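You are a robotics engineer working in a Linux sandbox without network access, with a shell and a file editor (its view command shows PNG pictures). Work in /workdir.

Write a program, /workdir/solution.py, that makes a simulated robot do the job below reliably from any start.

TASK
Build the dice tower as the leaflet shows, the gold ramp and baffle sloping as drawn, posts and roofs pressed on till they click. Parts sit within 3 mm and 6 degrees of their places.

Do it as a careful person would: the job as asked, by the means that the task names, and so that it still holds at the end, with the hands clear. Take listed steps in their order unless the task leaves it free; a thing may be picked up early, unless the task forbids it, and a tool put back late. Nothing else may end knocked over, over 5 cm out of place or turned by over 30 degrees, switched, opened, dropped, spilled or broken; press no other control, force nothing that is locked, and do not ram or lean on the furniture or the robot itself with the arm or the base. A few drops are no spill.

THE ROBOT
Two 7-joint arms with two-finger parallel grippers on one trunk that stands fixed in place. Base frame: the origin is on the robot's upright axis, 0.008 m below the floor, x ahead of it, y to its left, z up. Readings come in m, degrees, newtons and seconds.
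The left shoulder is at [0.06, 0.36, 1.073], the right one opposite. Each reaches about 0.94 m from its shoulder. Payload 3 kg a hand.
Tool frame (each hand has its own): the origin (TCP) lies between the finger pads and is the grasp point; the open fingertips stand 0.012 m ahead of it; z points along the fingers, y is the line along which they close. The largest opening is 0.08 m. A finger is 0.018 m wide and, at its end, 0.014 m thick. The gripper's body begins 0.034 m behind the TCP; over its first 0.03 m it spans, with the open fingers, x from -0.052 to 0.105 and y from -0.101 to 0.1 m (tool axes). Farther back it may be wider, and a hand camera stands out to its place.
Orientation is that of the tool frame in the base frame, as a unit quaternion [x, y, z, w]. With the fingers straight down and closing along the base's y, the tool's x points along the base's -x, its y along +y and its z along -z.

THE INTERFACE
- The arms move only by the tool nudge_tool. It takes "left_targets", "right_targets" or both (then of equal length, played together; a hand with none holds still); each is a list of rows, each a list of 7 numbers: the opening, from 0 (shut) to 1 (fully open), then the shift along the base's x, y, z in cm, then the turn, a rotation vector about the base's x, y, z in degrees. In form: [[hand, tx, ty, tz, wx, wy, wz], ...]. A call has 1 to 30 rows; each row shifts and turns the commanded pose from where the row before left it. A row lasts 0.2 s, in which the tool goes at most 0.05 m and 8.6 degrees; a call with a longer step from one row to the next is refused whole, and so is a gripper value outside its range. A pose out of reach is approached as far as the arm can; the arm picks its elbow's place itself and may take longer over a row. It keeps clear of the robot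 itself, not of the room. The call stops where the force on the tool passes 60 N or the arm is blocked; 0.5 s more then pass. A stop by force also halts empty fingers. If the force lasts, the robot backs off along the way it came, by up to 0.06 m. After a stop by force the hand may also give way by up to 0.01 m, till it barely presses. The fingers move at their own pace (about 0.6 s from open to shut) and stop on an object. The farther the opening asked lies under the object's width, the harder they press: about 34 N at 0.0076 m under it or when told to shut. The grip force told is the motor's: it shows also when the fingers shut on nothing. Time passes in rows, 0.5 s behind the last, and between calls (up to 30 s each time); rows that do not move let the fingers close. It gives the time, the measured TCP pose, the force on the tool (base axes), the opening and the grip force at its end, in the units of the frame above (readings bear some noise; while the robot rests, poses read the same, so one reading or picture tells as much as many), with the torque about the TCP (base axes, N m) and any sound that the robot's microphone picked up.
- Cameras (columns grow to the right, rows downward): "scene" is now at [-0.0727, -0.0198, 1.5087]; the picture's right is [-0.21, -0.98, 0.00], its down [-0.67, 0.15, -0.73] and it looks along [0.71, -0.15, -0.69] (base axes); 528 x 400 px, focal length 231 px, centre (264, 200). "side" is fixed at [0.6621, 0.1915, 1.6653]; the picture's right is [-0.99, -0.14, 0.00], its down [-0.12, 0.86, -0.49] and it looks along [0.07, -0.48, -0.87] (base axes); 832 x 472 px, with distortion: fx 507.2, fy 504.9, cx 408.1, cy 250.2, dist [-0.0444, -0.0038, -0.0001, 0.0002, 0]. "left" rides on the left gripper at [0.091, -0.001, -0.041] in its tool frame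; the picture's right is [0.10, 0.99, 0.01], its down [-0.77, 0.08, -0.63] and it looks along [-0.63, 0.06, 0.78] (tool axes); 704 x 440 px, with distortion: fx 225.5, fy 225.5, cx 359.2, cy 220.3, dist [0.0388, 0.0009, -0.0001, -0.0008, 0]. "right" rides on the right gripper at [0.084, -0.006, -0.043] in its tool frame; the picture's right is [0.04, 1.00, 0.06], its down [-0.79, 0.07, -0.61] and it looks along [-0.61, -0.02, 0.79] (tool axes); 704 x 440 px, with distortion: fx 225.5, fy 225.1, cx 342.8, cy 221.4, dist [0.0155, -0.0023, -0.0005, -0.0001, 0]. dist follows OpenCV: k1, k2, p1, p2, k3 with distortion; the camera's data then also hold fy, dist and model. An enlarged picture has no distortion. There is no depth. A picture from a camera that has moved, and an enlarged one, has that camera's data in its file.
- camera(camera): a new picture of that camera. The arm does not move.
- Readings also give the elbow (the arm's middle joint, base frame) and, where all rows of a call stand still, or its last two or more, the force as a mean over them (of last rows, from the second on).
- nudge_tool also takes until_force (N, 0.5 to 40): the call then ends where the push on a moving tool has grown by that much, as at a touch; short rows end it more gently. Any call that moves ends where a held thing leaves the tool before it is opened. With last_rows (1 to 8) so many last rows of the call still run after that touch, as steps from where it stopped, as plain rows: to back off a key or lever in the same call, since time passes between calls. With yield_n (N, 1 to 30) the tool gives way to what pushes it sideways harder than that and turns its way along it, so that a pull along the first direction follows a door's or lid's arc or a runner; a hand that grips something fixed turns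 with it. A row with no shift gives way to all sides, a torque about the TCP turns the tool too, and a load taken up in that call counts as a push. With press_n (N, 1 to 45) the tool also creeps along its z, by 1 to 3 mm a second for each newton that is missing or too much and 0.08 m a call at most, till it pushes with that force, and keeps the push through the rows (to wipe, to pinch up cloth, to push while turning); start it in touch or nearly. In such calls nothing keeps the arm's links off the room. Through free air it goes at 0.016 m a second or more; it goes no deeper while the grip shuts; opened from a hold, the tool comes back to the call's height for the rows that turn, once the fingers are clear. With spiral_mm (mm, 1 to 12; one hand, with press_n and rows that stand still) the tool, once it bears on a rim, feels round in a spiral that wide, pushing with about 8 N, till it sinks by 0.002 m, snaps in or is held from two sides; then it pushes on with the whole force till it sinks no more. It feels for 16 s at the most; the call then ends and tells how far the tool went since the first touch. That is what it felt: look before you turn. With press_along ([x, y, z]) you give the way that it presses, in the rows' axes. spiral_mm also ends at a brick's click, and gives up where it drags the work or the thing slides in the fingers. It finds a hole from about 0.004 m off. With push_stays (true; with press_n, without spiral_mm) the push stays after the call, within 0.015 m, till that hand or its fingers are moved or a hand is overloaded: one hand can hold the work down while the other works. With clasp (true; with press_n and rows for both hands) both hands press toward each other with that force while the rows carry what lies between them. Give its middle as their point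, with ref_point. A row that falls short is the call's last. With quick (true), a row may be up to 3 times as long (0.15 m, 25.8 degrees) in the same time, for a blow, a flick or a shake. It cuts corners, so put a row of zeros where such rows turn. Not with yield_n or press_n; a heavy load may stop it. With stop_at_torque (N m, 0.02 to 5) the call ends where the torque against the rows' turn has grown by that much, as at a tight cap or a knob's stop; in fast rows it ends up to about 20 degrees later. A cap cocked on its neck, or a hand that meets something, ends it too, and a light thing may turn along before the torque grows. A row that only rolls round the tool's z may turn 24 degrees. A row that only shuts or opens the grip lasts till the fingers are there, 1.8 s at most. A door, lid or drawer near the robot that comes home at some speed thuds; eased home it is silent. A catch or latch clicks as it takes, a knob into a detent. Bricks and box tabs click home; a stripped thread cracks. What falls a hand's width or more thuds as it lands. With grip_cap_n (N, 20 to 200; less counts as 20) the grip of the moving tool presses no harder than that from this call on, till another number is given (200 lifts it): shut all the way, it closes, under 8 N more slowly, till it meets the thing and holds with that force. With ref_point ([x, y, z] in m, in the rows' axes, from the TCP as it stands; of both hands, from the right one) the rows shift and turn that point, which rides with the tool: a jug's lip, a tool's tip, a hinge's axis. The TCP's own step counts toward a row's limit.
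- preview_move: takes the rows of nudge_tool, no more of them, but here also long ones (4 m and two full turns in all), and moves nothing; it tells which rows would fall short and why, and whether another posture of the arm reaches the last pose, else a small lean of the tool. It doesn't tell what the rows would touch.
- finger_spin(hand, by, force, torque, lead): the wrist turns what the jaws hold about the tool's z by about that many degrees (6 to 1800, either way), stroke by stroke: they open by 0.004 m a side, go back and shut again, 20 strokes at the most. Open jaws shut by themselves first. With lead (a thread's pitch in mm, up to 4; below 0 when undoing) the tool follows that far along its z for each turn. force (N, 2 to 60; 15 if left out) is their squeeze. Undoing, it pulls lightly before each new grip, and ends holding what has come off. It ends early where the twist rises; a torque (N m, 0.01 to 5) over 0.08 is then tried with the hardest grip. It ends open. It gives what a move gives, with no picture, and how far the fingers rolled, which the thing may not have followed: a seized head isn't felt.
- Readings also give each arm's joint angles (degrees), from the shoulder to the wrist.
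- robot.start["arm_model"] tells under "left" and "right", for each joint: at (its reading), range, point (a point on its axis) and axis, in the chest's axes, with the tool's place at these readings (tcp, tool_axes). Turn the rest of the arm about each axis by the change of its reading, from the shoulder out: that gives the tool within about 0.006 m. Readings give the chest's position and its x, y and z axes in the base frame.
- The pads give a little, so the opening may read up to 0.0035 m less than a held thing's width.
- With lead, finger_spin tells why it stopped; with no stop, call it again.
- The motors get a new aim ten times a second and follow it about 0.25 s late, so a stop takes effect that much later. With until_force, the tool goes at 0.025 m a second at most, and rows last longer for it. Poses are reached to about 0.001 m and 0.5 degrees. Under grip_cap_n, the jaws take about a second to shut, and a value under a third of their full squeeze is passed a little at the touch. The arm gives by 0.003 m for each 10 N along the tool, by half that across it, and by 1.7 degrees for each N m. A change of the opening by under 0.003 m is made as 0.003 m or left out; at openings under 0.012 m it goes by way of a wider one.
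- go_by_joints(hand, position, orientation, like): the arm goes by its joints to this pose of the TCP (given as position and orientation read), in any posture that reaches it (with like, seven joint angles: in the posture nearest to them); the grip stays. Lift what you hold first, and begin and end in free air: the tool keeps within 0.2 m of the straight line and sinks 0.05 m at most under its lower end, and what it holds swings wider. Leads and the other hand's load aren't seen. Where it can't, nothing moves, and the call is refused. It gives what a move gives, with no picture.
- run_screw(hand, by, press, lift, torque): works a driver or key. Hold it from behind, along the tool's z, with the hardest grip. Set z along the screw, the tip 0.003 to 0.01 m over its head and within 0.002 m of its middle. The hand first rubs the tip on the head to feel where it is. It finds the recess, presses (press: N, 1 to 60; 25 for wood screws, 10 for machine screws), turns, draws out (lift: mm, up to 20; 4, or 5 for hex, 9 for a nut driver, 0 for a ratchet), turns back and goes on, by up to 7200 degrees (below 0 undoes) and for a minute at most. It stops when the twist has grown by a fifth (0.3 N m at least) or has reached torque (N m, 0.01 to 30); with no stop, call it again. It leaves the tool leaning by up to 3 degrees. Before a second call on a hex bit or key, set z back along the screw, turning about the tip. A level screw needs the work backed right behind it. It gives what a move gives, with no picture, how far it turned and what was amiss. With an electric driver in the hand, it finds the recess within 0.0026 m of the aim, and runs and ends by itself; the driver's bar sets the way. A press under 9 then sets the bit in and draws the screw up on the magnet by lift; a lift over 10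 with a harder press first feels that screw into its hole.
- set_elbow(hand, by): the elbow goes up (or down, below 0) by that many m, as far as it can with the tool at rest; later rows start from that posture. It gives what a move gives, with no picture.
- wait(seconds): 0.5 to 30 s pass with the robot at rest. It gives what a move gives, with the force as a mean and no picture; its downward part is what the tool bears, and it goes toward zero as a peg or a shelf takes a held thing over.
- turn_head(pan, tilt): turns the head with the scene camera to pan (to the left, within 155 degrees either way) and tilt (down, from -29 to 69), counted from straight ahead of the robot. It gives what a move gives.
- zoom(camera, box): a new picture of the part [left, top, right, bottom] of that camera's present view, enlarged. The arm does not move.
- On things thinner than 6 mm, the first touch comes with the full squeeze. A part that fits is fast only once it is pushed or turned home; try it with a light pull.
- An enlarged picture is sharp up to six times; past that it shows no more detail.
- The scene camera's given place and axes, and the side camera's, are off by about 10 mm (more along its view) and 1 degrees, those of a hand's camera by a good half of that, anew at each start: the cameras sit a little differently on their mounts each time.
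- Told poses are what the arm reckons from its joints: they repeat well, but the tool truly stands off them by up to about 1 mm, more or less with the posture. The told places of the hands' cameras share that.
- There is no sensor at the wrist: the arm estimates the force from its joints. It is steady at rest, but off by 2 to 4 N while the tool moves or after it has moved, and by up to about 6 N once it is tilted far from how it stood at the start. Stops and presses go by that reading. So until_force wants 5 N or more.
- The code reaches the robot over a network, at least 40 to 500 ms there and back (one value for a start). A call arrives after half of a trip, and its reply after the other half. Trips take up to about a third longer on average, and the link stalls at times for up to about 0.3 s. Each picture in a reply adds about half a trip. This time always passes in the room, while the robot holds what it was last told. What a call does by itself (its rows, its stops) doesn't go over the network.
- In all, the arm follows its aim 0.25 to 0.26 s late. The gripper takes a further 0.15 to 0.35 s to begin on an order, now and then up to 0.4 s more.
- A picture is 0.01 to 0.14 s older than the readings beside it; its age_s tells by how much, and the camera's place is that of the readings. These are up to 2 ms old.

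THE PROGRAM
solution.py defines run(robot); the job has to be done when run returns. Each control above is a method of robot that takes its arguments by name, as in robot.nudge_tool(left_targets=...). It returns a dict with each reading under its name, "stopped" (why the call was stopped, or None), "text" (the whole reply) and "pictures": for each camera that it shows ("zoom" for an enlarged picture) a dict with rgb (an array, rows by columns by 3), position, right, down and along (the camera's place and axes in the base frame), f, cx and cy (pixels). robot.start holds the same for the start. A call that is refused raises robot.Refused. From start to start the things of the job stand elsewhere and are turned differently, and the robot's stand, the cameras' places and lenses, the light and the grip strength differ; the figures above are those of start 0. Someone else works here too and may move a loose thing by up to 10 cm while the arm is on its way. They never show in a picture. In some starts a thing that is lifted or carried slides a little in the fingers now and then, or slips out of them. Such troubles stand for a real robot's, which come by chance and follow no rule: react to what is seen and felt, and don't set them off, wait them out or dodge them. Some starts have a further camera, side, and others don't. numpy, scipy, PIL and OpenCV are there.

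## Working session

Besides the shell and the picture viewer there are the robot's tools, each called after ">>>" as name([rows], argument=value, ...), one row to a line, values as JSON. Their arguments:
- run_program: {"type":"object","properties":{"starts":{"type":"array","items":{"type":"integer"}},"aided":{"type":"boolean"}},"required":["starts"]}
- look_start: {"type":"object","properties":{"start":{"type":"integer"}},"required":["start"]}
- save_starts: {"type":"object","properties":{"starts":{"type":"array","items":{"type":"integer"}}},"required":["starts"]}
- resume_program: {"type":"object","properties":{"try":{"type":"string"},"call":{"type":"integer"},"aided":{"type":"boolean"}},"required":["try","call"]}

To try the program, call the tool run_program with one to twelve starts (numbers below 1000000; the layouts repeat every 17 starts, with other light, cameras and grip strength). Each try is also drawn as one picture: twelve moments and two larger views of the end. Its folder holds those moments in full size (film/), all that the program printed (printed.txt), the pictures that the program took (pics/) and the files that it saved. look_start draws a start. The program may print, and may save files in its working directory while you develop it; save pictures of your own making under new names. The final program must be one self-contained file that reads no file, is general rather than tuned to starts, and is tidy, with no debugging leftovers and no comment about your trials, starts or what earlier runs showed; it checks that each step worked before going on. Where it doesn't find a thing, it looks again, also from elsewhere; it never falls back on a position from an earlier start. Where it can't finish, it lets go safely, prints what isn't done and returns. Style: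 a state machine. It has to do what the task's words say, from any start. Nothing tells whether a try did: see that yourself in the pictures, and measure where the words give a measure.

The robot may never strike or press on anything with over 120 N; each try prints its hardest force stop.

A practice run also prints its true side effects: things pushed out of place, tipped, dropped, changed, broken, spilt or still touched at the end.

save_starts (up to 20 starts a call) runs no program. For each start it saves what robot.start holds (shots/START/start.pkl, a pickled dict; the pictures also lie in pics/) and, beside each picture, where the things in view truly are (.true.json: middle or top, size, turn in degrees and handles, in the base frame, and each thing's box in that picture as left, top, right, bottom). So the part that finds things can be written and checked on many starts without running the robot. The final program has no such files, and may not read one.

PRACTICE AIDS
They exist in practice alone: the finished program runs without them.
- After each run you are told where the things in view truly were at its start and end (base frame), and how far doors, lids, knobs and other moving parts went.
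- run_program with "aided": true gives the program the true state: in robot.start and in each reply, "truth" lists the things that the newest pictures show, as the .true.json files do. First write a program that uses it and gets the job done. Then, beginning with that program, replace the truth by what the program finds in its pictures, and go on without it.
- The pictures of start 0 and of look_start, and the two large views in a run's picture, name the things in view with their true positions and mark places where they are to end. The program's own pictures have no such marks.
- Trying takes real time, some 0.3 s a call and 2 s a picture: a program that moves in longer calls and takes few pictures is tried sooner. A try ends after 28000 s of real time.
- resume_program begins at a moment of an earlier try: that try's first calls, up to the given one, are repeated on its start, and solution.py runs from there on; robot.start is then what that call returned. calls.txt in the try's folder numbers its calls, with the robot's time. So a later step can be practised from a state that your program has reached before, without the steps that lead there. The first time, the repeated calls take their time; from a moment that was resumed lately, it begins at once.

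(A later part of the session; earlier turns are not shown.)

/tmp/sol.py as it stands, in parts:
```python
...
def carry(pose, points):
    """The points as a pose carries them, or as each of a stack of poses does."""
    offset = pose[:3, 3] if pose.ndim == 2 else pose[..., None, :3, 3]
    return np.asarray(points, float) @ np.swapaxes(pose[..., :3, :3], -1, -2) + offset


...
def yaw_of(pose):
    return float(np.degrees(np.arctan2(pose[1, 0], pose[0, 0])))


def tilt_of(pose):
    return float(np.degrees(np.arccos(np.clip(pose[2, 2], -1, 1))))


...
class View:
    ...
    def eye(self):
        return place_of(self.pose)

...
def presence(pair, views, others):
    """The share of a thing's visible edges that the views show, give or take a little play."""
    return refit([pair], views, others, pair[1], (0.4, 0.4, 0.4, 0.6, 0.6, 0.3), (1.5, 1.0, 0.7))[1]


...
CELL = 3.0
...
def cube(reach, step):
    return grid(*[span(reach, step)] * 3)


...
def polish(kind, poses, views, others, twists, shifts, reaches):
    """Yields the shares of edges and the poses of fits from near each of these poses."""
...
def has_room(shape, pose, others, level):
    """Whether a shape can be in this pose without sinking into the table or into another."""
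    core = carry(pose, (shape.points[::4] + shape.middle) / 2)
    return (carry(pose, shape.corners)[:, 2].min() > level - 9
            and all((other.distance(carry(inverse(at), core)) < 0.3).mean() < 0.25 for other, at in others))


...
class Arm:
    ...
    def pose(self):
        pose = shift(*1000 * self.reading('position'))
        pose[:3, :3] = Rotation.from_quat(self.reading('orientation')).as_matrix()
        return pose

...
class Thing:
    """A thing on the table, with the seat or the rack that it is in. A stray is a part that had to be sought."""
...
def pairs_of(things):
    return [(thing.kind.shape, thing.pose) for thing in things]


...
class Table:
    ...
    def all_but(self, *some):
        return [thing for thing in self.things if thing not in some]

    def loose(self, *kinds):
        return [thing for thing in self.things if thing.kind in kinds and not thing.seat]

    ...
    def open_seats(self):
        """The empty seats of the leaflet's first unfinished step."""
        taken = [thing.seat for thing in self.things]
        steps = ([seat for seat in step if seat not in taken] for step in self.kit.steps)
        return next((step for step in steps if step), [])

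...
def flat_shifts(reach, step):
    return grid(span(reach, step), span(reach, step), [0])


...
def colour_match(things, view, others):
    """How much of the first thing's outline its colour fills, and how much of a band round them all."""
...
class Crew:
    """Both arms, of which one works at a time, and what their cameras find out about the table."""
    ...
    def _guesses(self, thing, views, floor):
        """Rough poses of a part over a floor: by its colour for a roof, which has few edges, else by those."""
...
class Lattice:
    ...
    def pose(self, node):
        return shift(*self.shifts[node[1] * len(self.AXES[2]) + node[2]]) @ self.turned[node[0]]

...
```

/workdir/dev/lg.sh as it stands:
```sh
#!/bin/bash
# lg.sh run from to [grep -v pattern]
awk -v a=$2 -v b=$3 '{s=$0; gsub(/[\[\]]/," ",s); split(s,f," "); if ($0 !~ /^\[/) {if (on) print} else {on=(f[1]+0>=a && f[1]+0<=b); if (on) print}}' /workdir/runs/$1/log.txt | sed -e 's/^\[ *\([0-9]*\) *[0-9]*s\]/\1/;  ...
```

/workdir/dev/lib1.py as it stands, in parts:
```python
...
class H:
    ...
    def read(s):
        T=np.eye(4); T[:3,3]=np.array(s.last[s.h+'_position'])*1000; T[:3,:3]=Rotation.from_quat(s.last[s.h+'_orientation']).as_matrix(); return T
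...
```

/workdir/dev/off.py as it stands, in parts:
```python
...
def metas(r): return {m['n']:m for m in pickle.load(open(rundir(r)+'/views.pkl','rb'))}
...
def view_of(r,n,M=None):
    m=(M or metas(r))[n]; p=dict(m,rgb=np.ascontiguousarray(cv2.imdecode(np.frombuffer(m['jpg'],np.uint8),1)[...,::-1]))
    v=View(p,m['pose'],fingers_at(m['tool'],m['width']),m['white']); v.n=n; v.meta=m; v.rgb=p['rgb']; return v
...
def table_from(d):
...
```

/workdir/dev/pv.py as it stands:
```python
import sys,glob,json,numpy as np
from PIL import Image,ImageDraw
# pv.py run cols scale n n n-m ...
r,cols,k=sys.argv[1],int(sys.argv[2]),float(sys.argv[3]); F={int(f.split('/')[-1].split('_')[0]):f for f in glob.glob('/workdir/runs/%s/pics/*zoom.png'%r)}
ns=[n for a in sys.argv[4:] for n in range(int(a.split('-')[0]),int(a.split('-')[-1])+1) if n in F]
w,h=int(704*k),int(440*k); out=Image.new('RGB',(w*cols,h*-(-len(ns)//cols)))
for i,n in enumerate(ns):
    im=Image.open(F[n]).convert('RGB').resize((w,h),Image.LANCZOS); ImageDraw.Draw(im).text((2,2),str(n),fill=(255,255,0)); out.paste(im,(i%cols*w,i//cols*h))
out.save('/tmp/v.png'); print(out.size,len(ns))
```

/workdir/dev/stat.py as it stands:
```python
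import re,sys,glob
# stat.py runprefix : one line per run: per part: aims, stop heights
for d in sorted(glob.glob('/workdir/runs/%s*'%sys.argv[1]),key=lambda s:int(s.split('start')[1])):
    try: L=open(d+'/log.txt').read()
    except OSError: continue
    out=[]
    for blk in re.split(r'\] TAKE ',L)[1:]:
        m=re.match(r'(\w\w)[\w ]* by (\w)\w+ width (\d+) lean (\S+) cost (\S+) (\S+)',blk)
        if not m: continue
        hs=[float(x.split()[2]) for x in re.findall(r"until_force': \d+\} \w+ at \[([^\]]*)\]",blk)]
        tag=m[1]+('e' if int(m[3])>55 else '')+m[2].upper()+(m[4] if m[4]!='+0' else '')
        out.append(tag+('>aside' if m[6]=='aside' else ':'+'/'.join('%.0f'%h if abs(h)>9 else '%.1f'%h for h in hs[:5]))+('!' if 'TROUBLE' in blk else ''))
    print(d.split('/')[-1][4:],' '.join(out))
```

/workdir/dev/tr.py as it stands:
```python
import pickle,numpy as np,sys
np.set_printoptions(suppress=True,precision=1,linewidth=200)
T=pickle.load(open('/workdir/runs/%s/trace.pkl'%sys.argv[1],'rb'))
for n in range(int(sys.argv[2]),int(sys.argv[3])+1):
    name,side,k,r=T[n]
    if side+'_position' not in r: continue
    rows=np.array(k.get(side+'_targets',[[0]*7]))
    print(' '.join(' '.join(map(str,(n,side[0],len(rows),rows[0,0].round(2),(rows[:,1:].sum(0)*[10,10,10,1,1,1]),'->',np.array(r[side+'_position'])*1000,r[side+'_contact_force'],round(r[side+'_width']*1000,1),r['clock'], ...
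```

View /tmp/v.png

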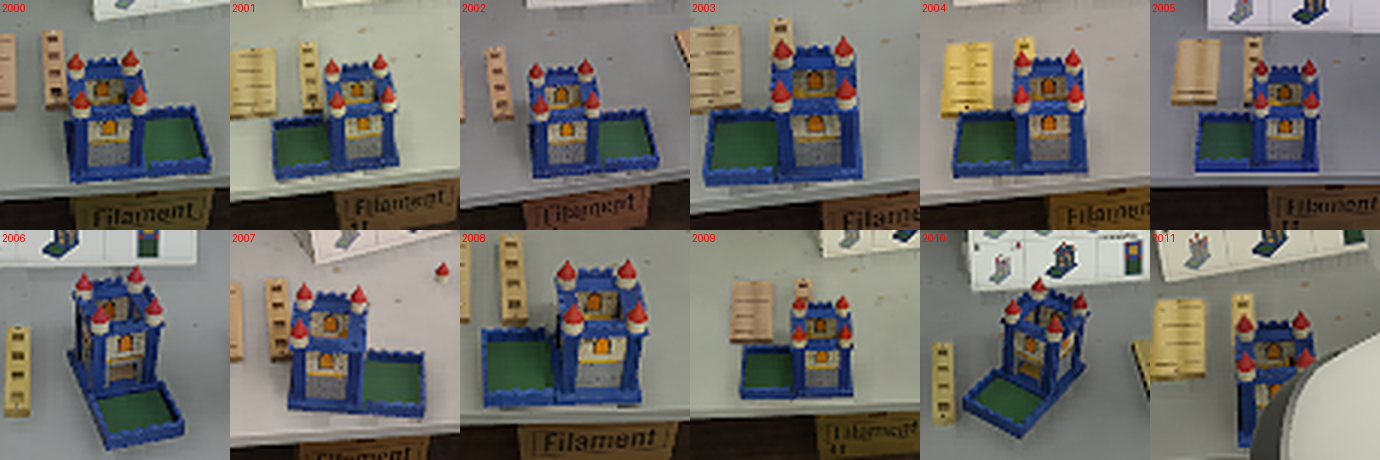

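>>> run_program(starts=[2007,2010], aided=true)

```text
start 2007: the program ran to its end; ended at 1720 s after 896 calls; force stops 1, the hardest at 71 N; side effects: keep roof3 is still touched; keep crown is still touched; picture: runs/029_start2007/film.png
truly, at the start (base frame, m): tower courtyard middle [0.784, -0.042, 0.75], turned -90.0 degrees; dice ramp middle [0.862, 0.29, 0.751], turned -48.0 degrees; gate wall middle [0.778, 0.162, 0.764], turned 96.0 degrees; window wall middle [0.735, 0.158, 0.764], turned 96.0 degrees; plain wall middle [0.738, -0.314, 0.764], turned 96.0 degrees; window wall middle [0.821, 0.167, 0.764], turned 96.0 degrees; plain wall middle [0.692, 0.154, 0.764], turned 96.0 degrees; window wall middle [0.823, -0.305, 0.764], turned -84.0 degrees; plain wall middle [0.781, -0.31, 0.764], turned 96.0 degrees; window wall middle [0.866, -0.301, 0.764], turned -84.0 degrees; dice baffle middle [0.662, 0.271, 0.75], turned -49.0 degrees; battlement crown middle [0.779, -0.455, 0.745], turned -98.0 degrees; grooved post middle [0.702, 0.055, 0.802], turned -84.0 degrees; grooved post middle [0.745, 0.059, 0.802], turned -84.0 degrees; grooved post middle [0.788, 0.063, 0.802], turned -84.0 degrees; grooved post middle [0.83, 0.067, 0.802], turned -84.0 degrees
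truly, at the end (base frame, m): tower courtyard middle [0.619, -0.056, 0.75], turned 4.0 degrees; dice ramp middle [0.616, -0.012, 0.763], turned 4.0 degrees; gate wall middle [0.618, -0.049, 0.775], turned -176.0 degrees; window wall middle [0.652, -0.01, 0.828], turned 94.0 degrees; plain wall middle [0.614, 0.025, 0.775], turned 4.0 degrees; window wall middle [0.579, -0.014, 0.828], turned 94.0 degrees; plain wall middle [0.653, -0.01, 0.775], turned 94.0 degrees; window wall middle [0.618, -0.049, 0.828], turned -176.0 degrees; plain wall middle [0.579, -0.014, 0.775], turned 94.0 degrees; window wall middle [0.613, 0.025, 0.828], turned 4.0 degrees; dice baffle middle [0.616, -0.011, 0.814], turned 4.0 degrees; battlement crown middle [0.616, -0.012, 0.863], turned 4.0 degrees; grooved post middle [0.655, -0.046, 0.804], turned -86.0 degrees; grooved post middle [0.581, -0.051, 0.804], turned -176.0 degrees; grooved post middle [0.65, 0.028, 0.804], turned -176.0 degrees; grooved post middle [0.576, 0.023, 0.804], turned -176.0 degrees
RuntimeError('the roof does not go into its seat')
troubles 2 parts 18 calls 896 secs 3273

start 2010: the program ran to its end; ended at 3229 s after 1048 calls; force stops 0; side effects: none; picture: runs/029_start2010/film.png
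truly, at the start (base frame, m): tower courtyard middle [0.712, -0.355, 0.747], turned -97.0 degrees; dice ramp middle [0.899, -0.118, 0.748], turned -77.0 degrees; gate wall middle [0.83, -0.133, 0.76], turned 76.0 degrees; window wall middle [0.589, -0.557, 0.76], turned -104.0 degrees; plain wall middle [0.788, -0.122, 0.76], turned 76.0 degrees; window wall middle [0.746, -0.112, 0.76], turned 76.0 degrees; plain wall middle [0.631, -0.567, 0.76], turned -104.0 degrees; window wall middle [0.673, -0.578, 0.76], turned -104.0 degrees; plain wall middle [0.704, -0.101, 0.76], turned 76.0 degrees; window wall middle [0.715, -0.589, 0.76], turned -104.0 degrees; dice baffle middle [0.738, 0.02, 0.747], turned -65.0 degrees; battlement crown middle [0.728, -0.748, 0.741], turned -102.0 degrees; grooved post middle [0.68, -0.198, 0.799], turned -104.0 degrees; grooved post middle [0.722, -0.209, 0.799], turned -104.0 degrees; grooved post middle [0.764, -0.219, 0.799], turned -104.0 degrees; grooved post middle [0.805, -0.23, 0.799], turned -104.0 degrees
truly, at the end (base frame, m): tower courtyard middle [0.684, -0.338, 0.747], turned -97.0 degrees; dice ramp middle [0.731, -0.349, 0.763], turned -94.0 degrees; gate wall middle [0.51, -0.406, 0.757], turned -119.0 degrees; window wall middle [0.589, -0.557, 0.76], turned -104.0 degrees; plain wall middle [0.788, -0.122, 0.76], turned 76.0 degrees; window wall middle [0.746, -0.112, 0.76], turned 76.0 degrees; plain wall middle [0.631, -0.567, 0.76], turned -104.0 degrees; window wall middle [0.673, -0.578, 0.76], turned -104.0 degrees; plain wall middle [0.704, -0.101, 0.76], turned 76.0 degrees; window wall middle [0.715, -0.589, 0.76], turned -104.0 degrees; dice baffle middle [0.738, 0.02, 0.747], turned -65.0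 degrees; battlement crown middle [0.728, -0.748, 0.741], turned -102.0 degrees; grooved post middle [0.529, -0.299, 0.795], turned -120.0 degrees; grooved post middle [0.511, -0.334, 0.795], turned -30.0 degrees; grooved post middle [0.53, -0.257, 0.795], turned -30.0 degrees; grooved post middle [0.805, -0.23, 0.799], turned -104.0 degrees
The tower is not finished: the ramp is nowhere to be seen. Not fitted: ramp, post, post, post, post, gate wall, plain wall, plain wall, plain wall, baffle, window wall, window wall, window wall, window wall, crown, roof, roof, roof, roof.
troubles 4 parts 0 calls 1048 secs 3374
```

```bash
cd /workdir; python3 dev/stat.py 029 | cut -c1-700; n=$(grep "TAKE roof" runs/029_start2007/log.txt | tail -2 | head -1 | sed 's/^\[ *\([0-9]*\).*/\1/'); dev/lg.sh 029_start2007 $((n+14)) $((n+68)) '! row|sight|steered'; echo; dev/lg.sh 029_start2010 150 330 'likeliest' | head -60
```

```text
start2007 raL-16:6.2/4.9/6.2/6.0/4.8 poL:12/12/12/1.5/0.0 poL:12/12/12/12/12 poL+5:12/12/12/0.9/-0.6 poL+15:12/12/12/12/12 gaL:119/119/119/26 plL:119/119/26 plR:120/120/119/119/26 plR:119/119/119/119/119 baL+5:70/70/70/70/71 wiL:65/0.4 wiR:66/67/67/66/66 wiL+10:66/66/66/2.0 wieR+10:66/66/66/66/66 crR:16/16/17/16/16 roR:! roR:12/10/12/11/12 roR:12/12/12/11/12 roR:10/12/11/12/0.9 roR-24:12/11/12/10/11
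start2010 roR>aside gaR-20>aside poR>aside poR>aside poR>aside raR-32>aside raR:!
709 aim: hand [0.56 -0.16 0.12 0. 0.48 0.] tower [0.34 0.04 -0.01 0.06 0.05 0.07] [0.87, 0.32, 0.99, 0.72] 
710 {'uf': 16} free at [-0.74 -0.12 10.15 -0.3 0.25 0.25] F [-0.3 0. 0.6] w 22.6 
711 {'uf': 16} free at [0.36 0.04 11.55 -0.44 0.18 0.25] F [-0.4 -0.3 0.4] w 22.6 
712 {'uf': 16} free at [0.31 0.24 11.35 0.21 0.34 -0.16] F [-0.2 -0.7 0.4] w 22.6 
713 {'uf': 16} free at [0.23 0.12 11.55 0.21 0.34 -0.16] F [-0.2 -0.6 0.6] w 22.6 
714 {'uf': 8} STOP at [0.27 0.4 0.94 0.26 -0.28 -0.16] F [-1.5 -1.1 3.] w 22.6 
715 {'uf': 18} STOP at [0.48 0.36 0.85 0.01 -0.32 -0.32] F [-2.3 -1.4 2.8] w 22.6 
716 {'uf': 28} STOP at [0.43 0.3 -0.45 -0.18 -0.14 -0.16] F [-3.3 -0.4 3.3] w 22.6 
717 ! heard: snap | row 13
717 {'uf': 40} STOP at [0.46 -1.34 -1.55 -0.21 -0.25 -0.32] F [-0.9 -0.7 4.1] w 22.6 CLICK
720 TAKE roof by right width 24 lean -24 cost 8.2 [-37. 37. 108.]
731 grasped width 22.7/24.0 [0.1 0. 0.09 -0. -0.25 -0.] [1.3 2. 2.1]
735 in hand [-0.22 -0.17 -0.54 0.01 -0.18 -0.] [0.83, 0.23, 0.97] w 22.7 
739 aim: hand [-0.23 -0.23 -0.62 0.02 -0.16 -0.] tower [0.1 -0.34 0.47 0.02 -0.02 -0.05] [0.85, 0.21, 0.99, 0.59] 
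740 {'uf': 16} free at [-0.6 -0.32 11.93 -0.04 -0.14 0.14] F [-1. -0.9 2.7] w 22.7 
741 {'uf': 16} free at [-0.59 -0.41 10.73 -0.04 -0.14 0.14] F [-1.2 -1.2 2.3] w 22.7 
742 {'uf': 16} free at [0.34 0.08 11.93 -0.04 -0.14 0.14] F [-1.9 -0.8 1.5] w 22.7 
743 {'uf': 16} free at [0.16 -0.06 10.43 -0.04 -0.14 0.14] F [-1.9 -0.8 1.5] w 22.7 
744 {'uf': 16} free at [0.52 0.22 11.43 -0.08 0.19 -0.29] F [-1.6 -0.7 1.4] w 22.7 
745 {'uf': 8} STOP at [-0.52 -0. 0.83 -0.1 0.05 -0.2] F [-1.7 -1.1 1.1] w 22.7 
746 {'uf': 18} STOP at [-0.55 0.03 0.73 0.03 0.12 -0.07] F [-1.4 -1.7 0.9] w 22.7 
747 {'uf': 28} STOP at [-0.61 0.27 0.33 0.15 0.21 -0.04] F [-2.2 -1.2 2.3] w 22.7 
748 {'uf': 40} STOP at [-0.7 0.13 -2.86 0.42 0.31 -0.14] F [-3.5 -2. 4.4] w 22.7 
749 {'uf': 40} STOP at [-0.76 0.11 -2.77 0.4 0.2 -0.17] F [-2.5 -1.6 4.5] w 22.7 
752 aim: hand [3.56 -0.11 -5.15 -0.02 -0.88 0.] tower [0.09 -0.17 -0.1 -0.03 -0.01 0.03] [0.17, 0.21, 0.99, 0.63] 
753 {'uf': 16} free at [-0.15 -0.25 11.39 -0.25 0.32 0.18] F [-0.9 -0.2 1.2] w 22.7 
754 {'uf': 8} STOP at [-0.07 0.38 3.49 -0.25 0.32 0.18] F [-0.2 -0.4 1.7] w 22.7 
755 {'uf': 18} STOP at [-0.09 0.48 3.49 -0.25 0.32 0.18] F [-0.6 -0.8 2.1] w 22.7 
756 {'uf': 28} STOP at [-0.15 0.31 3.5 -0.02 0.31 0.09] F [-0.8 -1.7 2.3] w 22.7 
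757 {'uf': 40} STOP at [-0.45 0.44 3.6 -0.02 0.2 0.03] F [-0.6 -2.8 3.8] w 22.9 
758 {'uf': 40} STOP at [-0.43 0.46 3.6 0.08 0.09 -0.09] F [-0.8 -2.3 6.2] w 22.9 
761 aim: hand [3.83 -0.08 -4.9 -0.03 -0.84 0.] tower [0.02 -0.53 0.34 0.01 0. -0.06] [0.94, 0.67, 0.89, 0.63] 
762 {'uf': 16} free at [0.1 0.36 12.14 0.07 0.05 -0.] F [0.2 -0.3 0.1] w 22.9 
763 {'uf': 16} free at [0.3 0.39 11.74 0.07 0.05 -0.] F [0. -0.3 0.1] w 22.9 

150 grasped width 17.6/17.7 [-0.12 0. -0.86 0. -0.14 0.] [-0.4 0.9 0.6]
151 SET_DOWN 
153 in hand [0.35 -0.12 -0.62 -0.01 -0.02 0.] [0.91, 0.91, 0.92] w 17.6 T [0.4 0.9 0.4] yaw -0.1 tilt 0/0.1
160 ! row 10
163 REVIEW 
164 sight post [-0.68 0.05 0.05 0.26] 0.88 [0.88] T [0. 1.1 1.1] yaw 0.3 tilt 0/0.0
164 TAKE post by right width 18 lean +0 cost 12.6 aside [530.4 -297.3 732.6] yaw 150.0 tilt 0.0
166 sight post [0.5 -0.04 0.07 0.04] 0.93 [0.93] T [-0.2 0.7 1.5] yaw -0.1 tilt 0/0.0
168 sight post [-0.04 0.12 -0.06 -0.] 0.93 [0.93] T [-0.2 0.6 1.4] yaw -0.1 tilt 0/0.0
171 grasped width 17.6/17.7 [0.2 -0. 0.83 -0. -0.12 0.] [1.5 1.9 -0.2]
172 SET_DOWN 
174 in hand [-0.03 -0.01 0.89 -0.35 -0.1 0.] [0.9, 0.9, 0.9] w 17.6 T [0.6 1.2 0.7] yaw 0.0 tilt 1/0.4
177 ! row 11
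180 REVIEW 
181 sight post [0.39 0.85 -0. 0.08] 0.71 [0.72] T [0.7 1.2 1.] yaw 0.1 tilt 0/0.0
181 TAKE ramp by right width 49 lean -32 cost 30.9 aside [609.4 -49.2 732.6] yaw 0.0 tilt 0.0
183 sight ramp [-0.11 0.5 0.62 0.] 0.84 [0.84] T [-0.8 0.6 0.8] yaw -0.1 tilt 0/0.0
185 sight ramp [0.13 0.24 0.54 -0.02] 0.92 [0.92] T [-0.7 0.8 1.3] yaw -0.1 tilt 0/0.0
191 grasped width 48.3/49.2 [0.31 -0. 0.05 -0. -0.22 0.] [1.3 1.1 1.2]
192 SET_DOWN 
194 in hand [0.24 0.05 0.18 0.1 -0.49 -0.] [0.86, 0.86, 0.86] w 48.3 T [-0.1 0.7 0.8] yaw 0.1 tilt 1/0.4
197 ! row 11
200 REVIEW 
201 sight ramp [0. -1.65 0.4 0.85] 0.91 [0.91] T [-0.6 1.2 0.8] yaw -0.2 tilt 0/0.0
201 TAKE ramp by right width 49 lean +0 cost 0.0 [0. 0. -3.]
204 sight ramp [0.34 -0.28 -0.04 0.02] 1.0 [1.] T [-0.3 0.9 0.7] yaw -0.1 tilt 0/0.0
206 sight ramp [0.21 0.1 0.24 0.04] 0.76 [0.76] T [-0.1 1. 1.] yaw -0.1 tilt 0/0.0
209 grasped width 49.1/49.2 [-0.15 0. 0.67 0. -0.11 0.] [1.6 2.5 -0.9]
211 ! stopped in row 20 (right hand): the held thing left the tool; the commanded pose is now the measured one
211 carry_over TROUBLE the fingers do not hold the ramp shares [0.76 0.76 0.76]
211 TROUBLE the fingers do not hold the ramp
211 RECOVER 
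220 sight courtyard [-0.17 -0.28 0.05 -0.01] 0.77 [0.77] T [0.2 -0.1 1.4] yaw -0.3 tilt 0/0.0
221 sight courtyard [-0.23 -0.05 -0.01 0.01] 0.81 [0.81] T [-0. -0.1 1.4] yaw -0.3 tilt 0/0.0
233 SEEK ramp [611. -51. 742.] False T [-120.3 298.1 -21.2] yaw 4.9 tilt 0/0.1
246 SEEK ramp [781. -51. 742.] False T [-120.3 298.1 -21.2] yaw 4.9 tilt 0/0.1
260 SEEK ramp [696. 96. 742.] False T [-120.3 298.1 -21.2] yaw 4.9 tilt 0/0.1
274 SEEK ramp [526. -198. 742.] False T [-120.3 298.1 -21.2] yaw 4.9 tilt 0/0.1
287 SEEK ramp [696. -198. 742.] False T [-120.3 298.1 -21.2] yaw 4.9 tilt 0/0.1
300 SEEK ramp [941. -51. 742.] False T [-120.3 298.1 -21.2] yaw 4.9 tilt 0/0.1
314 SEEK ramp [896. 114. 742.] False T [-120.3 298.1 -21.2] yaw 4.9 tilt 0/0.1
327 SEEK ramp [776. 235. 742.] False T [-120.3 298.1 -21.2] yaw 4.9 tilt 0/0.1
```

```bash
cd /workdir && dev/lg.sh 029_start2010 274 420 | cut -c1-130; cat src/35_search.py
```

```text
274 likeliest []
274 likeliest []
274 SEEK ramp [526. -198. 742.] False T [-120.3 298.1 -21.2] yaw 4.9 tilt 0/0.1
287 likeliest []
287 likeliest []
287 SEEK ramp [696. -198. 742.] False T [-120.3 298.1 -21.2] yaw 4.9 tilt 0/0.1
300 likeliest []
300 likeliest []
300 SEEK ramp [941. -51. 742.] False T [-120.3 298.1 -21.2] yaw 4.9 tilt 0/0.1
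314 likeliest []
314 likeliest []
314 SEEK ramp [896. 114. 742.] False T [-120.3 298.1 -21.2] yaw 4.9 tilt 0/0.1
327 likeliest []
327 likeliest []
327 SEEK ramp [776. 235. 742.] False T [-120.3 298.1 -21.2] yaw 4.9 tilt 0/0.1
340 likeliest []
340 likeliest []
340 SEEK ramp [611. 279. 742.] False T [-120.3 298.1 -21.2] yaw 4.9 tilt 0/0.1
354 likeliest []
354 likeliest []
354 SEEK ramp [446. -337. 742.] False T [-120.3 298.1 -21.2] yaw 4.9 tilt 0/0.1
367 likeliest []
367 likeliest []
367 SEEK ramp [611. -381. 742.] False T [-120.3 298.1 -21.2] yaw 4.9 tilt 0/0.1
380 likeliest []
380 likeliest []
380 SEEK ramp [776. -337. 742.] False T [-120.3 298.1 -21.2] yaw 4.9 tilt 0/0.1
393 likeliest []
393 likeliest []
393 SEEK ramp [896. -216. 742.] False T [-120.3 298.1 -21.2] yaw 4.9 tilt 0/0.1
393 SEEK ramp [1101. -51. 742.] False T [-120.3 298.1 -21.2] yaw 4.9 tilt 0/0.1
397 SEEK ramp [1071. 117. 742.] False T [-120.3 298.1 -21.2] yaw 4.9 tilt 0/0.1
409 likeliest []
409 likeliest []
409 SEEK ramp [986. 264. 742.] False T [-120.3 298.1 -21.2] yaw 4.9 tilt 0/0.1


# ------------------------------------------------- searching in three dimensions

CELL = 3.0
HIGHEST_REST = 60.0


def even_directions(count):
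    """Unit vectors spread evenly over the sphere, the upper half first."""
    z = 1 - (2 * np.arange(count) + 1) / count
    angles = np.arange(count) * np.pi * (3 - np.sqrt(5))
    return np.c_[np.sqrt(1 - z * z) * np.cos(angles), np.sqrt(1 - z * z) * np.sin(angles), z]


COURSES = even_directions(200)[:100]


def attitudes(kind, play=7.0):
    """Turns that cover every way in which a kind can lie, so close that its corners move by about play."""
    spins = int(np.ceil(2 * np.pi * length(kind.shape.corners[:, :2]).max() / play / len(kind.turns)))
    for up in even_directions(int(4 * np.pi * (kind.shape.radius / play) ** 2)):
        x = unit(np.cross(up, [0, 0, 1]))
        for spin in range(spins):
            yield frame_of(np.zeros(3), x, np.cross(up, x)) @ turn(z=360 * spin / spins / len(kind.turns))


def edges_in_space(views, floor, others):
    """The points over a floor, off the other things, at which most views see an edge, and how well for each course."""
    def agreement(scores):
        return np.sort(scores, axis=0)[-max(3, round(0.65 * len(views))):].mean(0)

    views = [view.without(others) for view in views]
    layers = (floor + [0, 0, height] for height in np.arange(2, 140, CELL / 2))
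    points = np.vstack([layer[agreement([view.lookup(view.nearness, layer) for view in views]) > 0.6] for layer in layers])
    for shape, pose in others:
        near = np.flatnonzero(length(points - carry(pose, shape.middle)) < shape.radius + 2)
        points = np.delete(points, near[shape.distance(carry(inverse(pose), points[near])) < 1.8], axis=0)
    scores = np.vstack([
        agreement([view.closeness(inverse(view.pose), some[:, None, None], COURSES[:, None], 2) for view in views])
        for some in np.array_split(points, 1 + len(points) // 2000)])
    sure = scores.max(1, initial=0) > 0.55
    return points[sure], scores[sure]


def votes(kind, points, scores, level):
    """For each attitude of a kind, the most of its upper edges that fall on edges in space, and in which pose."""
    shape = kind.shape
    origin = np.r_[points[:, :2].min(0) - shape.radius, level] - 3 * CELL
    cells = ((points - origin) / CELL).round().astype(int)
    size = np.r_[(cells.max(0) + cells.min(0))[:2] + 1, int((HIGHEST_REST + 2 * shape.radius) / CELL) + 50]
    strides = np.array([1, size[0], size[0] * size[1]])
    volume = np.zeros((len(COURSES), size.prod()), np.uint8)
    point, course = np.nonzero(scores > 0.5)
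    for step in grid(*[span(1, 1)] * 3).astype(int):
        nearness = np.clip(1.5 - length(origin + CELL * (cells + step) - points) / 4, 0, 1)
        merit = nearness[point] * np.minimum(14 * (scores[point, course] - 0.4), 5)
        np.maximum.at(volume, (course, (cells[point] + step) @ strides), merit.round().astype(np.uint8))
    for attitude in attitudes(kind):
        upper = np.flatnonzero((np.maximum(shape.face_a @ attitude[2, :3], shape.face_b @ attitude[2, :3]) > -0.15)
                               & ~shape.hollow & ~shape.smooth & ~shape.drawn)
        some = upper[np.linspace(0, len(upper) - 1, 50).astype(int)]
        offsets = (carry(attitude, shape.points[some] - shape.middle) / CELL).round().astype(int) @ strides
        first = round(3 - carry(attitude, shape.corners - shape.middle)[:, 2].min() / CELL) * strides[2]
        tally = np.zeros(int(HIGHEST_REST / CELL) * strides[2], np.uint8)
        for course, offset in zip(abs(carry(attitude, shape.tangents[some]) @ COURSES.T).argmax(1), first + offsets):
            tally += volume[course, offset:offset + len(tally)]
        middle = origin + CELL * np.array(np.unravel_index(first + tally.argmax(), size, order='F'))
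        yield int(tally.max()), shift(*middle) @ attitude @ shift(*-shape.middle)


def coloured_spot(views, colour, floor, others):
    """The point over a floor that the most views see in a colour, where no other thing accounts for that."""
    points = np.vstack([floor + [0, 0, height] for height in np.arange(CELL, 140, CELL)])
    tally = np.zeros(len(points))
    for view in views:
        mask = view.coloured(colour) & ~view.covered(others, 3)
        share = cv2.GaussianBlur(mask.astype(np.float32), (0, 0), 4 * view.per_mm(floor.mean(0)))
        tally += view.lookup(share, points)
    return points[tally.argmax()]


def cube(reach, step):
    return grid(*[span(reach, step)] * 3)


FINE_SEARCH = [turn(*twist) for twist in cube(6, 3)], cube(3, 1), (1.4, 1, 0.7, 0.5)


def polish(kind, poses, views, others, twists, shifts, reaches):
    """Yields the shares of edges and the poses of fits from near each of these poses."""
    for pose in poses:
        pairs, middle = [(kind.shape, pose)], carry(pose, kind.shape.middle)
        guesses = sweep(pairs, views, others, middle, twists, shifts, 1.2, 3)
        for change, share in fits(pairs, views, others, shift(*middle), (4, 4, 4, 6, 6, 6), guesses, reaches):
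            yield share, change @ pose


def has_room(shape, pose, others, level):
    """Whether a shape can be in this pose without sinking into the table or into another."""
    core = carry(pose, (shape.points[::4] + shape.middle) / 2)
    return (carry(pose, shape.corners)[:, 2].min() > level - 9
            and all((other.distance(carry(inverse(at), core)) < 0.3).mean() < 0.25 for other, at in others))


def settled(shape, pose, level):
    """The pose laid flat on the table if it nearly is so, else kept from sinking into it."""
    axis = pose[:3, abs(pose[2, :3]).argmax()]
    tip = np.degrees(np.cross(axis * np.sign(axis[2]), UP))
    flat = about(carry(pose, shape.middle), turn(*tip)) @ pose
    gap, flat_gap = (carry(each, shape.corners)[:, 2].min() - level for each in (pose, flat))
    if length(tip) < 250 / shape.radius and flat_gap < 3.5:
        return shift(z=-flat_gap) @ flat
    return shift(z=max(-gap, 0)) @ pose
```

```bash
cd /workdir && export OMP_NUM_THREADS=1 OPENBLAS_NUM_THREADS=1; python3 dev/pv.py 029_start2010 3 .5 368-380; cat dev/t_seek.py; cat > /tmp/s.py <<'P'
exec(open('/workdir/dev/off.py').read())
r='029_start2010'; M=metas(r); ns=[n for n in M if 367<n<=380]; views=[view_of(r,n,M) for n in ns]; t=table_from(M[ns[0]]['table'])
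c=Crew.__new__(Crew); c.table=t; x=t.loose(t.kit.ramp)[0]; kind=x.kind; others=pairs_of(t.all_but(x))
middle=np.r_[776,-337,t.level]
poses=c._guesses(x,views,middle+flat_shifts(130,CELL/2))+[t.courtyard.pose@t.open_seats()[0].pose]
for p in poses:
    share,q=max(polish(kind,[p],views,others,[np.eye(4)],cube(12,1.5),(3,2,1.4,1,.7)),key=lambda f:f[0])
    print(carry(p,kind.shape.middle).round(),round(tilt_of(p)),'->',carry(q,kind.shape.middle).round(),round(tilt_of(q)),round(yaw_of(q)),round(share,2),has_room(kind.shape,q,others,t.level),np.array([presence((kind.shape,q),[v],others) for v in views]).round(1),np.array([colour_match([Thing(kind,q)],v,others)[0] for v in views]).round(1))
P
python3 /tmp/s.py
```

```text
(1056, 440) 5
exec(open('/workdir/dev/off.py').read())
C=pickle.load(open('/workdir/dev/cases.pkl','rb'))
args=sys.argv[1:]; neg=args[0]=='neg'
if neg: args=args[1:]
ks=[k for k in range(len(C)) if k%2==int(args[1])] if args[0]=='half' else list(map(int,args))
_lk=Crew._likeliest
for k in ks:
    c=C[k]; M=metas(c['run']); ns=[n for n in M if c['views'][0]<n<=c['views'][1]]
    t=table_from(M[ns[0]]['table']); x=t.things[c['index']]; was=table_from(c['table']).things[c['index']]
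    if neg:
        if not c['ok']: continue
        t.things.append(was)
    f=[M[n]['f'] for n in ns]; cut=next((i for i in range(3,len(ns)) if f[i]>1.25*max(f[:i]) or i==6),len(ns))
    far=[view_of(c['run'],n,M) for n in ns[:cut]]; close=[view_of(c['run'],n,M) for n in ns[cut:]]
    crew=Crew.__new__(Crew); crew.table=t; notes=[]
    def vr(corners,margin,slants):
        if margin and close and all(v.shows(v.project(corners)).all() for v in close): notes.append('C'); return close
        if margin: notes.append('F')
        return far
    def lk(s,thing,*a):
        r=_lk(s,thing,*a); notes.append('%.2f'%r[0][0] if r else '-'); return r
    Crew._likeliest=lk; crew.views_round=vr; t0=time.time()
    ok=crew.seek(x,x.middle)
    print(k,c['name'][:2],int(c['ok']),int(ok),*notes[1:],'d%.0f t%.0f/%.0f h%.0f'%(length(x.middle-was.middle),tilt_of(x.pose),tilt_of(was.pose),x.middle[2]-t.level) if ok else '','%.0fs'%(time.time()-t0),flush=True)
    if ok and not neg: pickle.dump(x.pose,open('/tmp/seek%d.pkl'%k,'wb'))
[ 731. -351.  766.] 4 -> [ 731. -349.  765.] 0 -4 0.91 True [0.8 1.  1.  0.9 0.9 1. ] [0. 0. 0. 0. 0. 0.]
[ 734. -351.  754.] 148 -> [ 735. -350.  755.] 147 -4 0.65 True [0.6 0.7 0.8 0.6 0.7 0.8] [0. 0. 0. 0. 0. 0.]
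[ 731. -348.  754.] 159 -> [ 739. -350.  756.] 157 -4 0.53 True [0.3 0.5 0.7 0.4 0.7 0.6] [0. 0. 0. 0. 0. 0.]
[ 731. -348.  769.] 20 -> [ 731. -349.  765.] 0 -4 0.91 True [0.8 1.  1.  0.9 0.9 1. ] [0. 0. 0. 0. 0. 0.]
[ 731. -348.  769.] 173 -> [ 731. -350.  765.] 179 176 0.43 True [0.4 0.4 0.7 0.4 0.4 0.3] [0. 0. 0. 0. 0. 0.]
[ 731. -351.  775.] 176 -> [ 731. -351.  762.] 175 179 0.33 True [0.3 0.4 0.4 0.3 0.4 0.4] [0. 0. 0. 0. 0. 0.]
[ 731. -348.  766.] 55 -> [ 731. -349.  765.] 52 168 0.38 True [0.5 0.4 0.3 0.3 0.5 0.5] [0. 0. 0. 0. 0. 0.]
[ 737. -348.  769.] 30 -> [ 729. -348.  757.] 34 75 0.41 True [0.3 0.7 0.3 0.3 0.4 0.7] [0. 0. 0. 0. 0. 0.]
[ 731. -351.  766.] 4 -> [ 731. -349.  765.] 0 -4 0.91 True [0.8 1.  1.  0.9 0.9 1. ] [0. 0. 0. 0. 0. 0.]
[ 731. -348.  769.] 20 -> [ 731. -349.  765.] 0 -4 0.91 True [0.8 1.  1.  0.9 0.9 1. ] [0. 0. 0. 0. 0. 0.]
[ 731. -348.  769.] 12 -> [ 731. -349.  765.] 0 -4 0.92 True [0.8 1.  1.  0.9 0.9 1. ] [0. 0. 0. 0. 0. 0.]
[ 728. -344.  761.] 0 -> [ 731. -349.  765.] 0 -4 0.92 True [0.8 1.  1.  0.9 0.9 1. ] [0. 0. 0. 0. 0. 0.]
```

View /tmp/v.png

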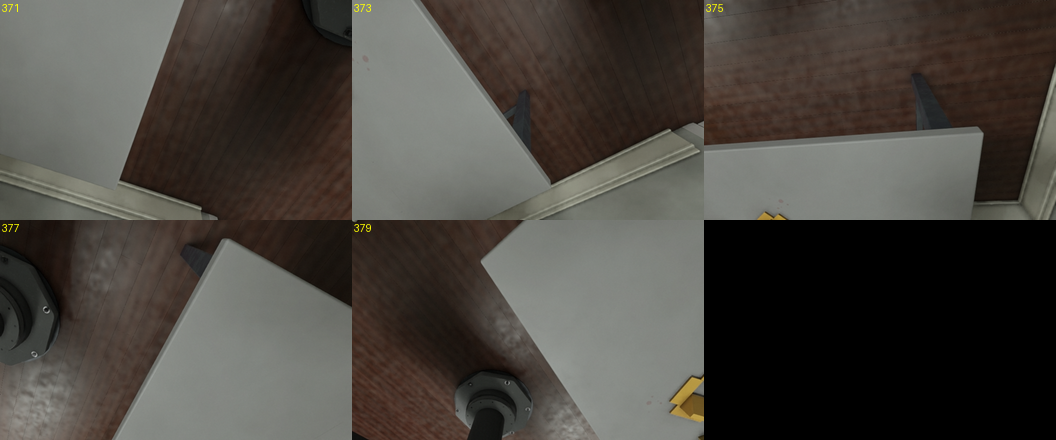

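```bash
cd /workdir && python3 dev/tr.py 029_start2010 209 219; dev/lg.sh 029_start2010 211 220; dev/lg.sh 029_start2007 555 625 'likeliest|steered|uf.: 16' | grep -B6 -A8 TROUBLE | cut -c1-170 | head -30
```

```text
209 r 3 0.0 [0. 0. 0. 0. 0. 0.] -> [621.6 -51. 754.6] [1.6, 2.5, -0.9] 49.1 494.6
210 r 6 0.0 [ 0. -0. 20. 0. -0. 0.] -> [621.9 -51.2 774. ] [1.1, -0.5, -1.9] 49.1 496.4
211 r 21 0.0 [ 117.9 -293.7 138.7 -0. 0. -8. ] -> [ 738.6 -345.8 912.7] [0.9, 0.7, 0.3] 16.0 500.9 now the measured one
212 r 17 0.0 [-117. 294.8 0. -0.2 -0.2 8.1] -> [621.2 -50. 912.3] [0.3, -0.4, -0.6] 0.0 504.9
213 r 12 0.0 [ 0.4 -1. -139.7 0.2 0. 0.2] -> [620.6 -52.1 773.6] [0.9, 2.4, 0.3] 0.0 511.3
214 r 2 0.0 [ 1. 1.1 -4. -0.1 -0. -0.2] -> [621.4 -50.9 769.2] [1.0, 2.7, 0.9] 0.0 512.4
215 r 11 0.0 [ 0. 0. -22. -0. -0. 0.] -> [622.3 -50.7 747.4] [1.3, 1.0, -0.3] 0.0 515.2
216 r 3 0.73 [0. 0. 0. 0. 0. 0.] -> [622.2 -50.7 747.4] [1.4, 0.9, -0.3] 58.2 516.9
217 r 3 0.73 [ 0. 0. 12. -0. -0. 0.] -> [621.7 -50.7 759.3] [1.8, 0.7, -0.5] 58.2 518.1
218 r 12 0.73 [ 0. 0. 144. -0. -0. 0.] -> [621.8 -50.7 903.5] [-1.5, 3.4, -2.6] 58.2 521.2
219 r 13 1.0 [ 41.6 -284.7 143.6 -0.1 -0. 1.1] -> [ 663.4 -335.1 1046.9] [1.3, 1.4, 0.1] 80.0 524.8
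211 ! stopped in row 20 (right hand): the held thing left the tool; the commanded pose is now the measured one
211 carry_over TROUBLE the fingers do not hold the ramp shares [0.76 0.76 0.76]
211 TROUBLE the fingers do not hold the ramp
211 RECOVER 
220 sight courtyard [-0.17 -0.28 0.05 -0.01] 0.77 [0.77] T [0.2 -0.1 1.4] yaw -0.3 tilt 0/0.0
```

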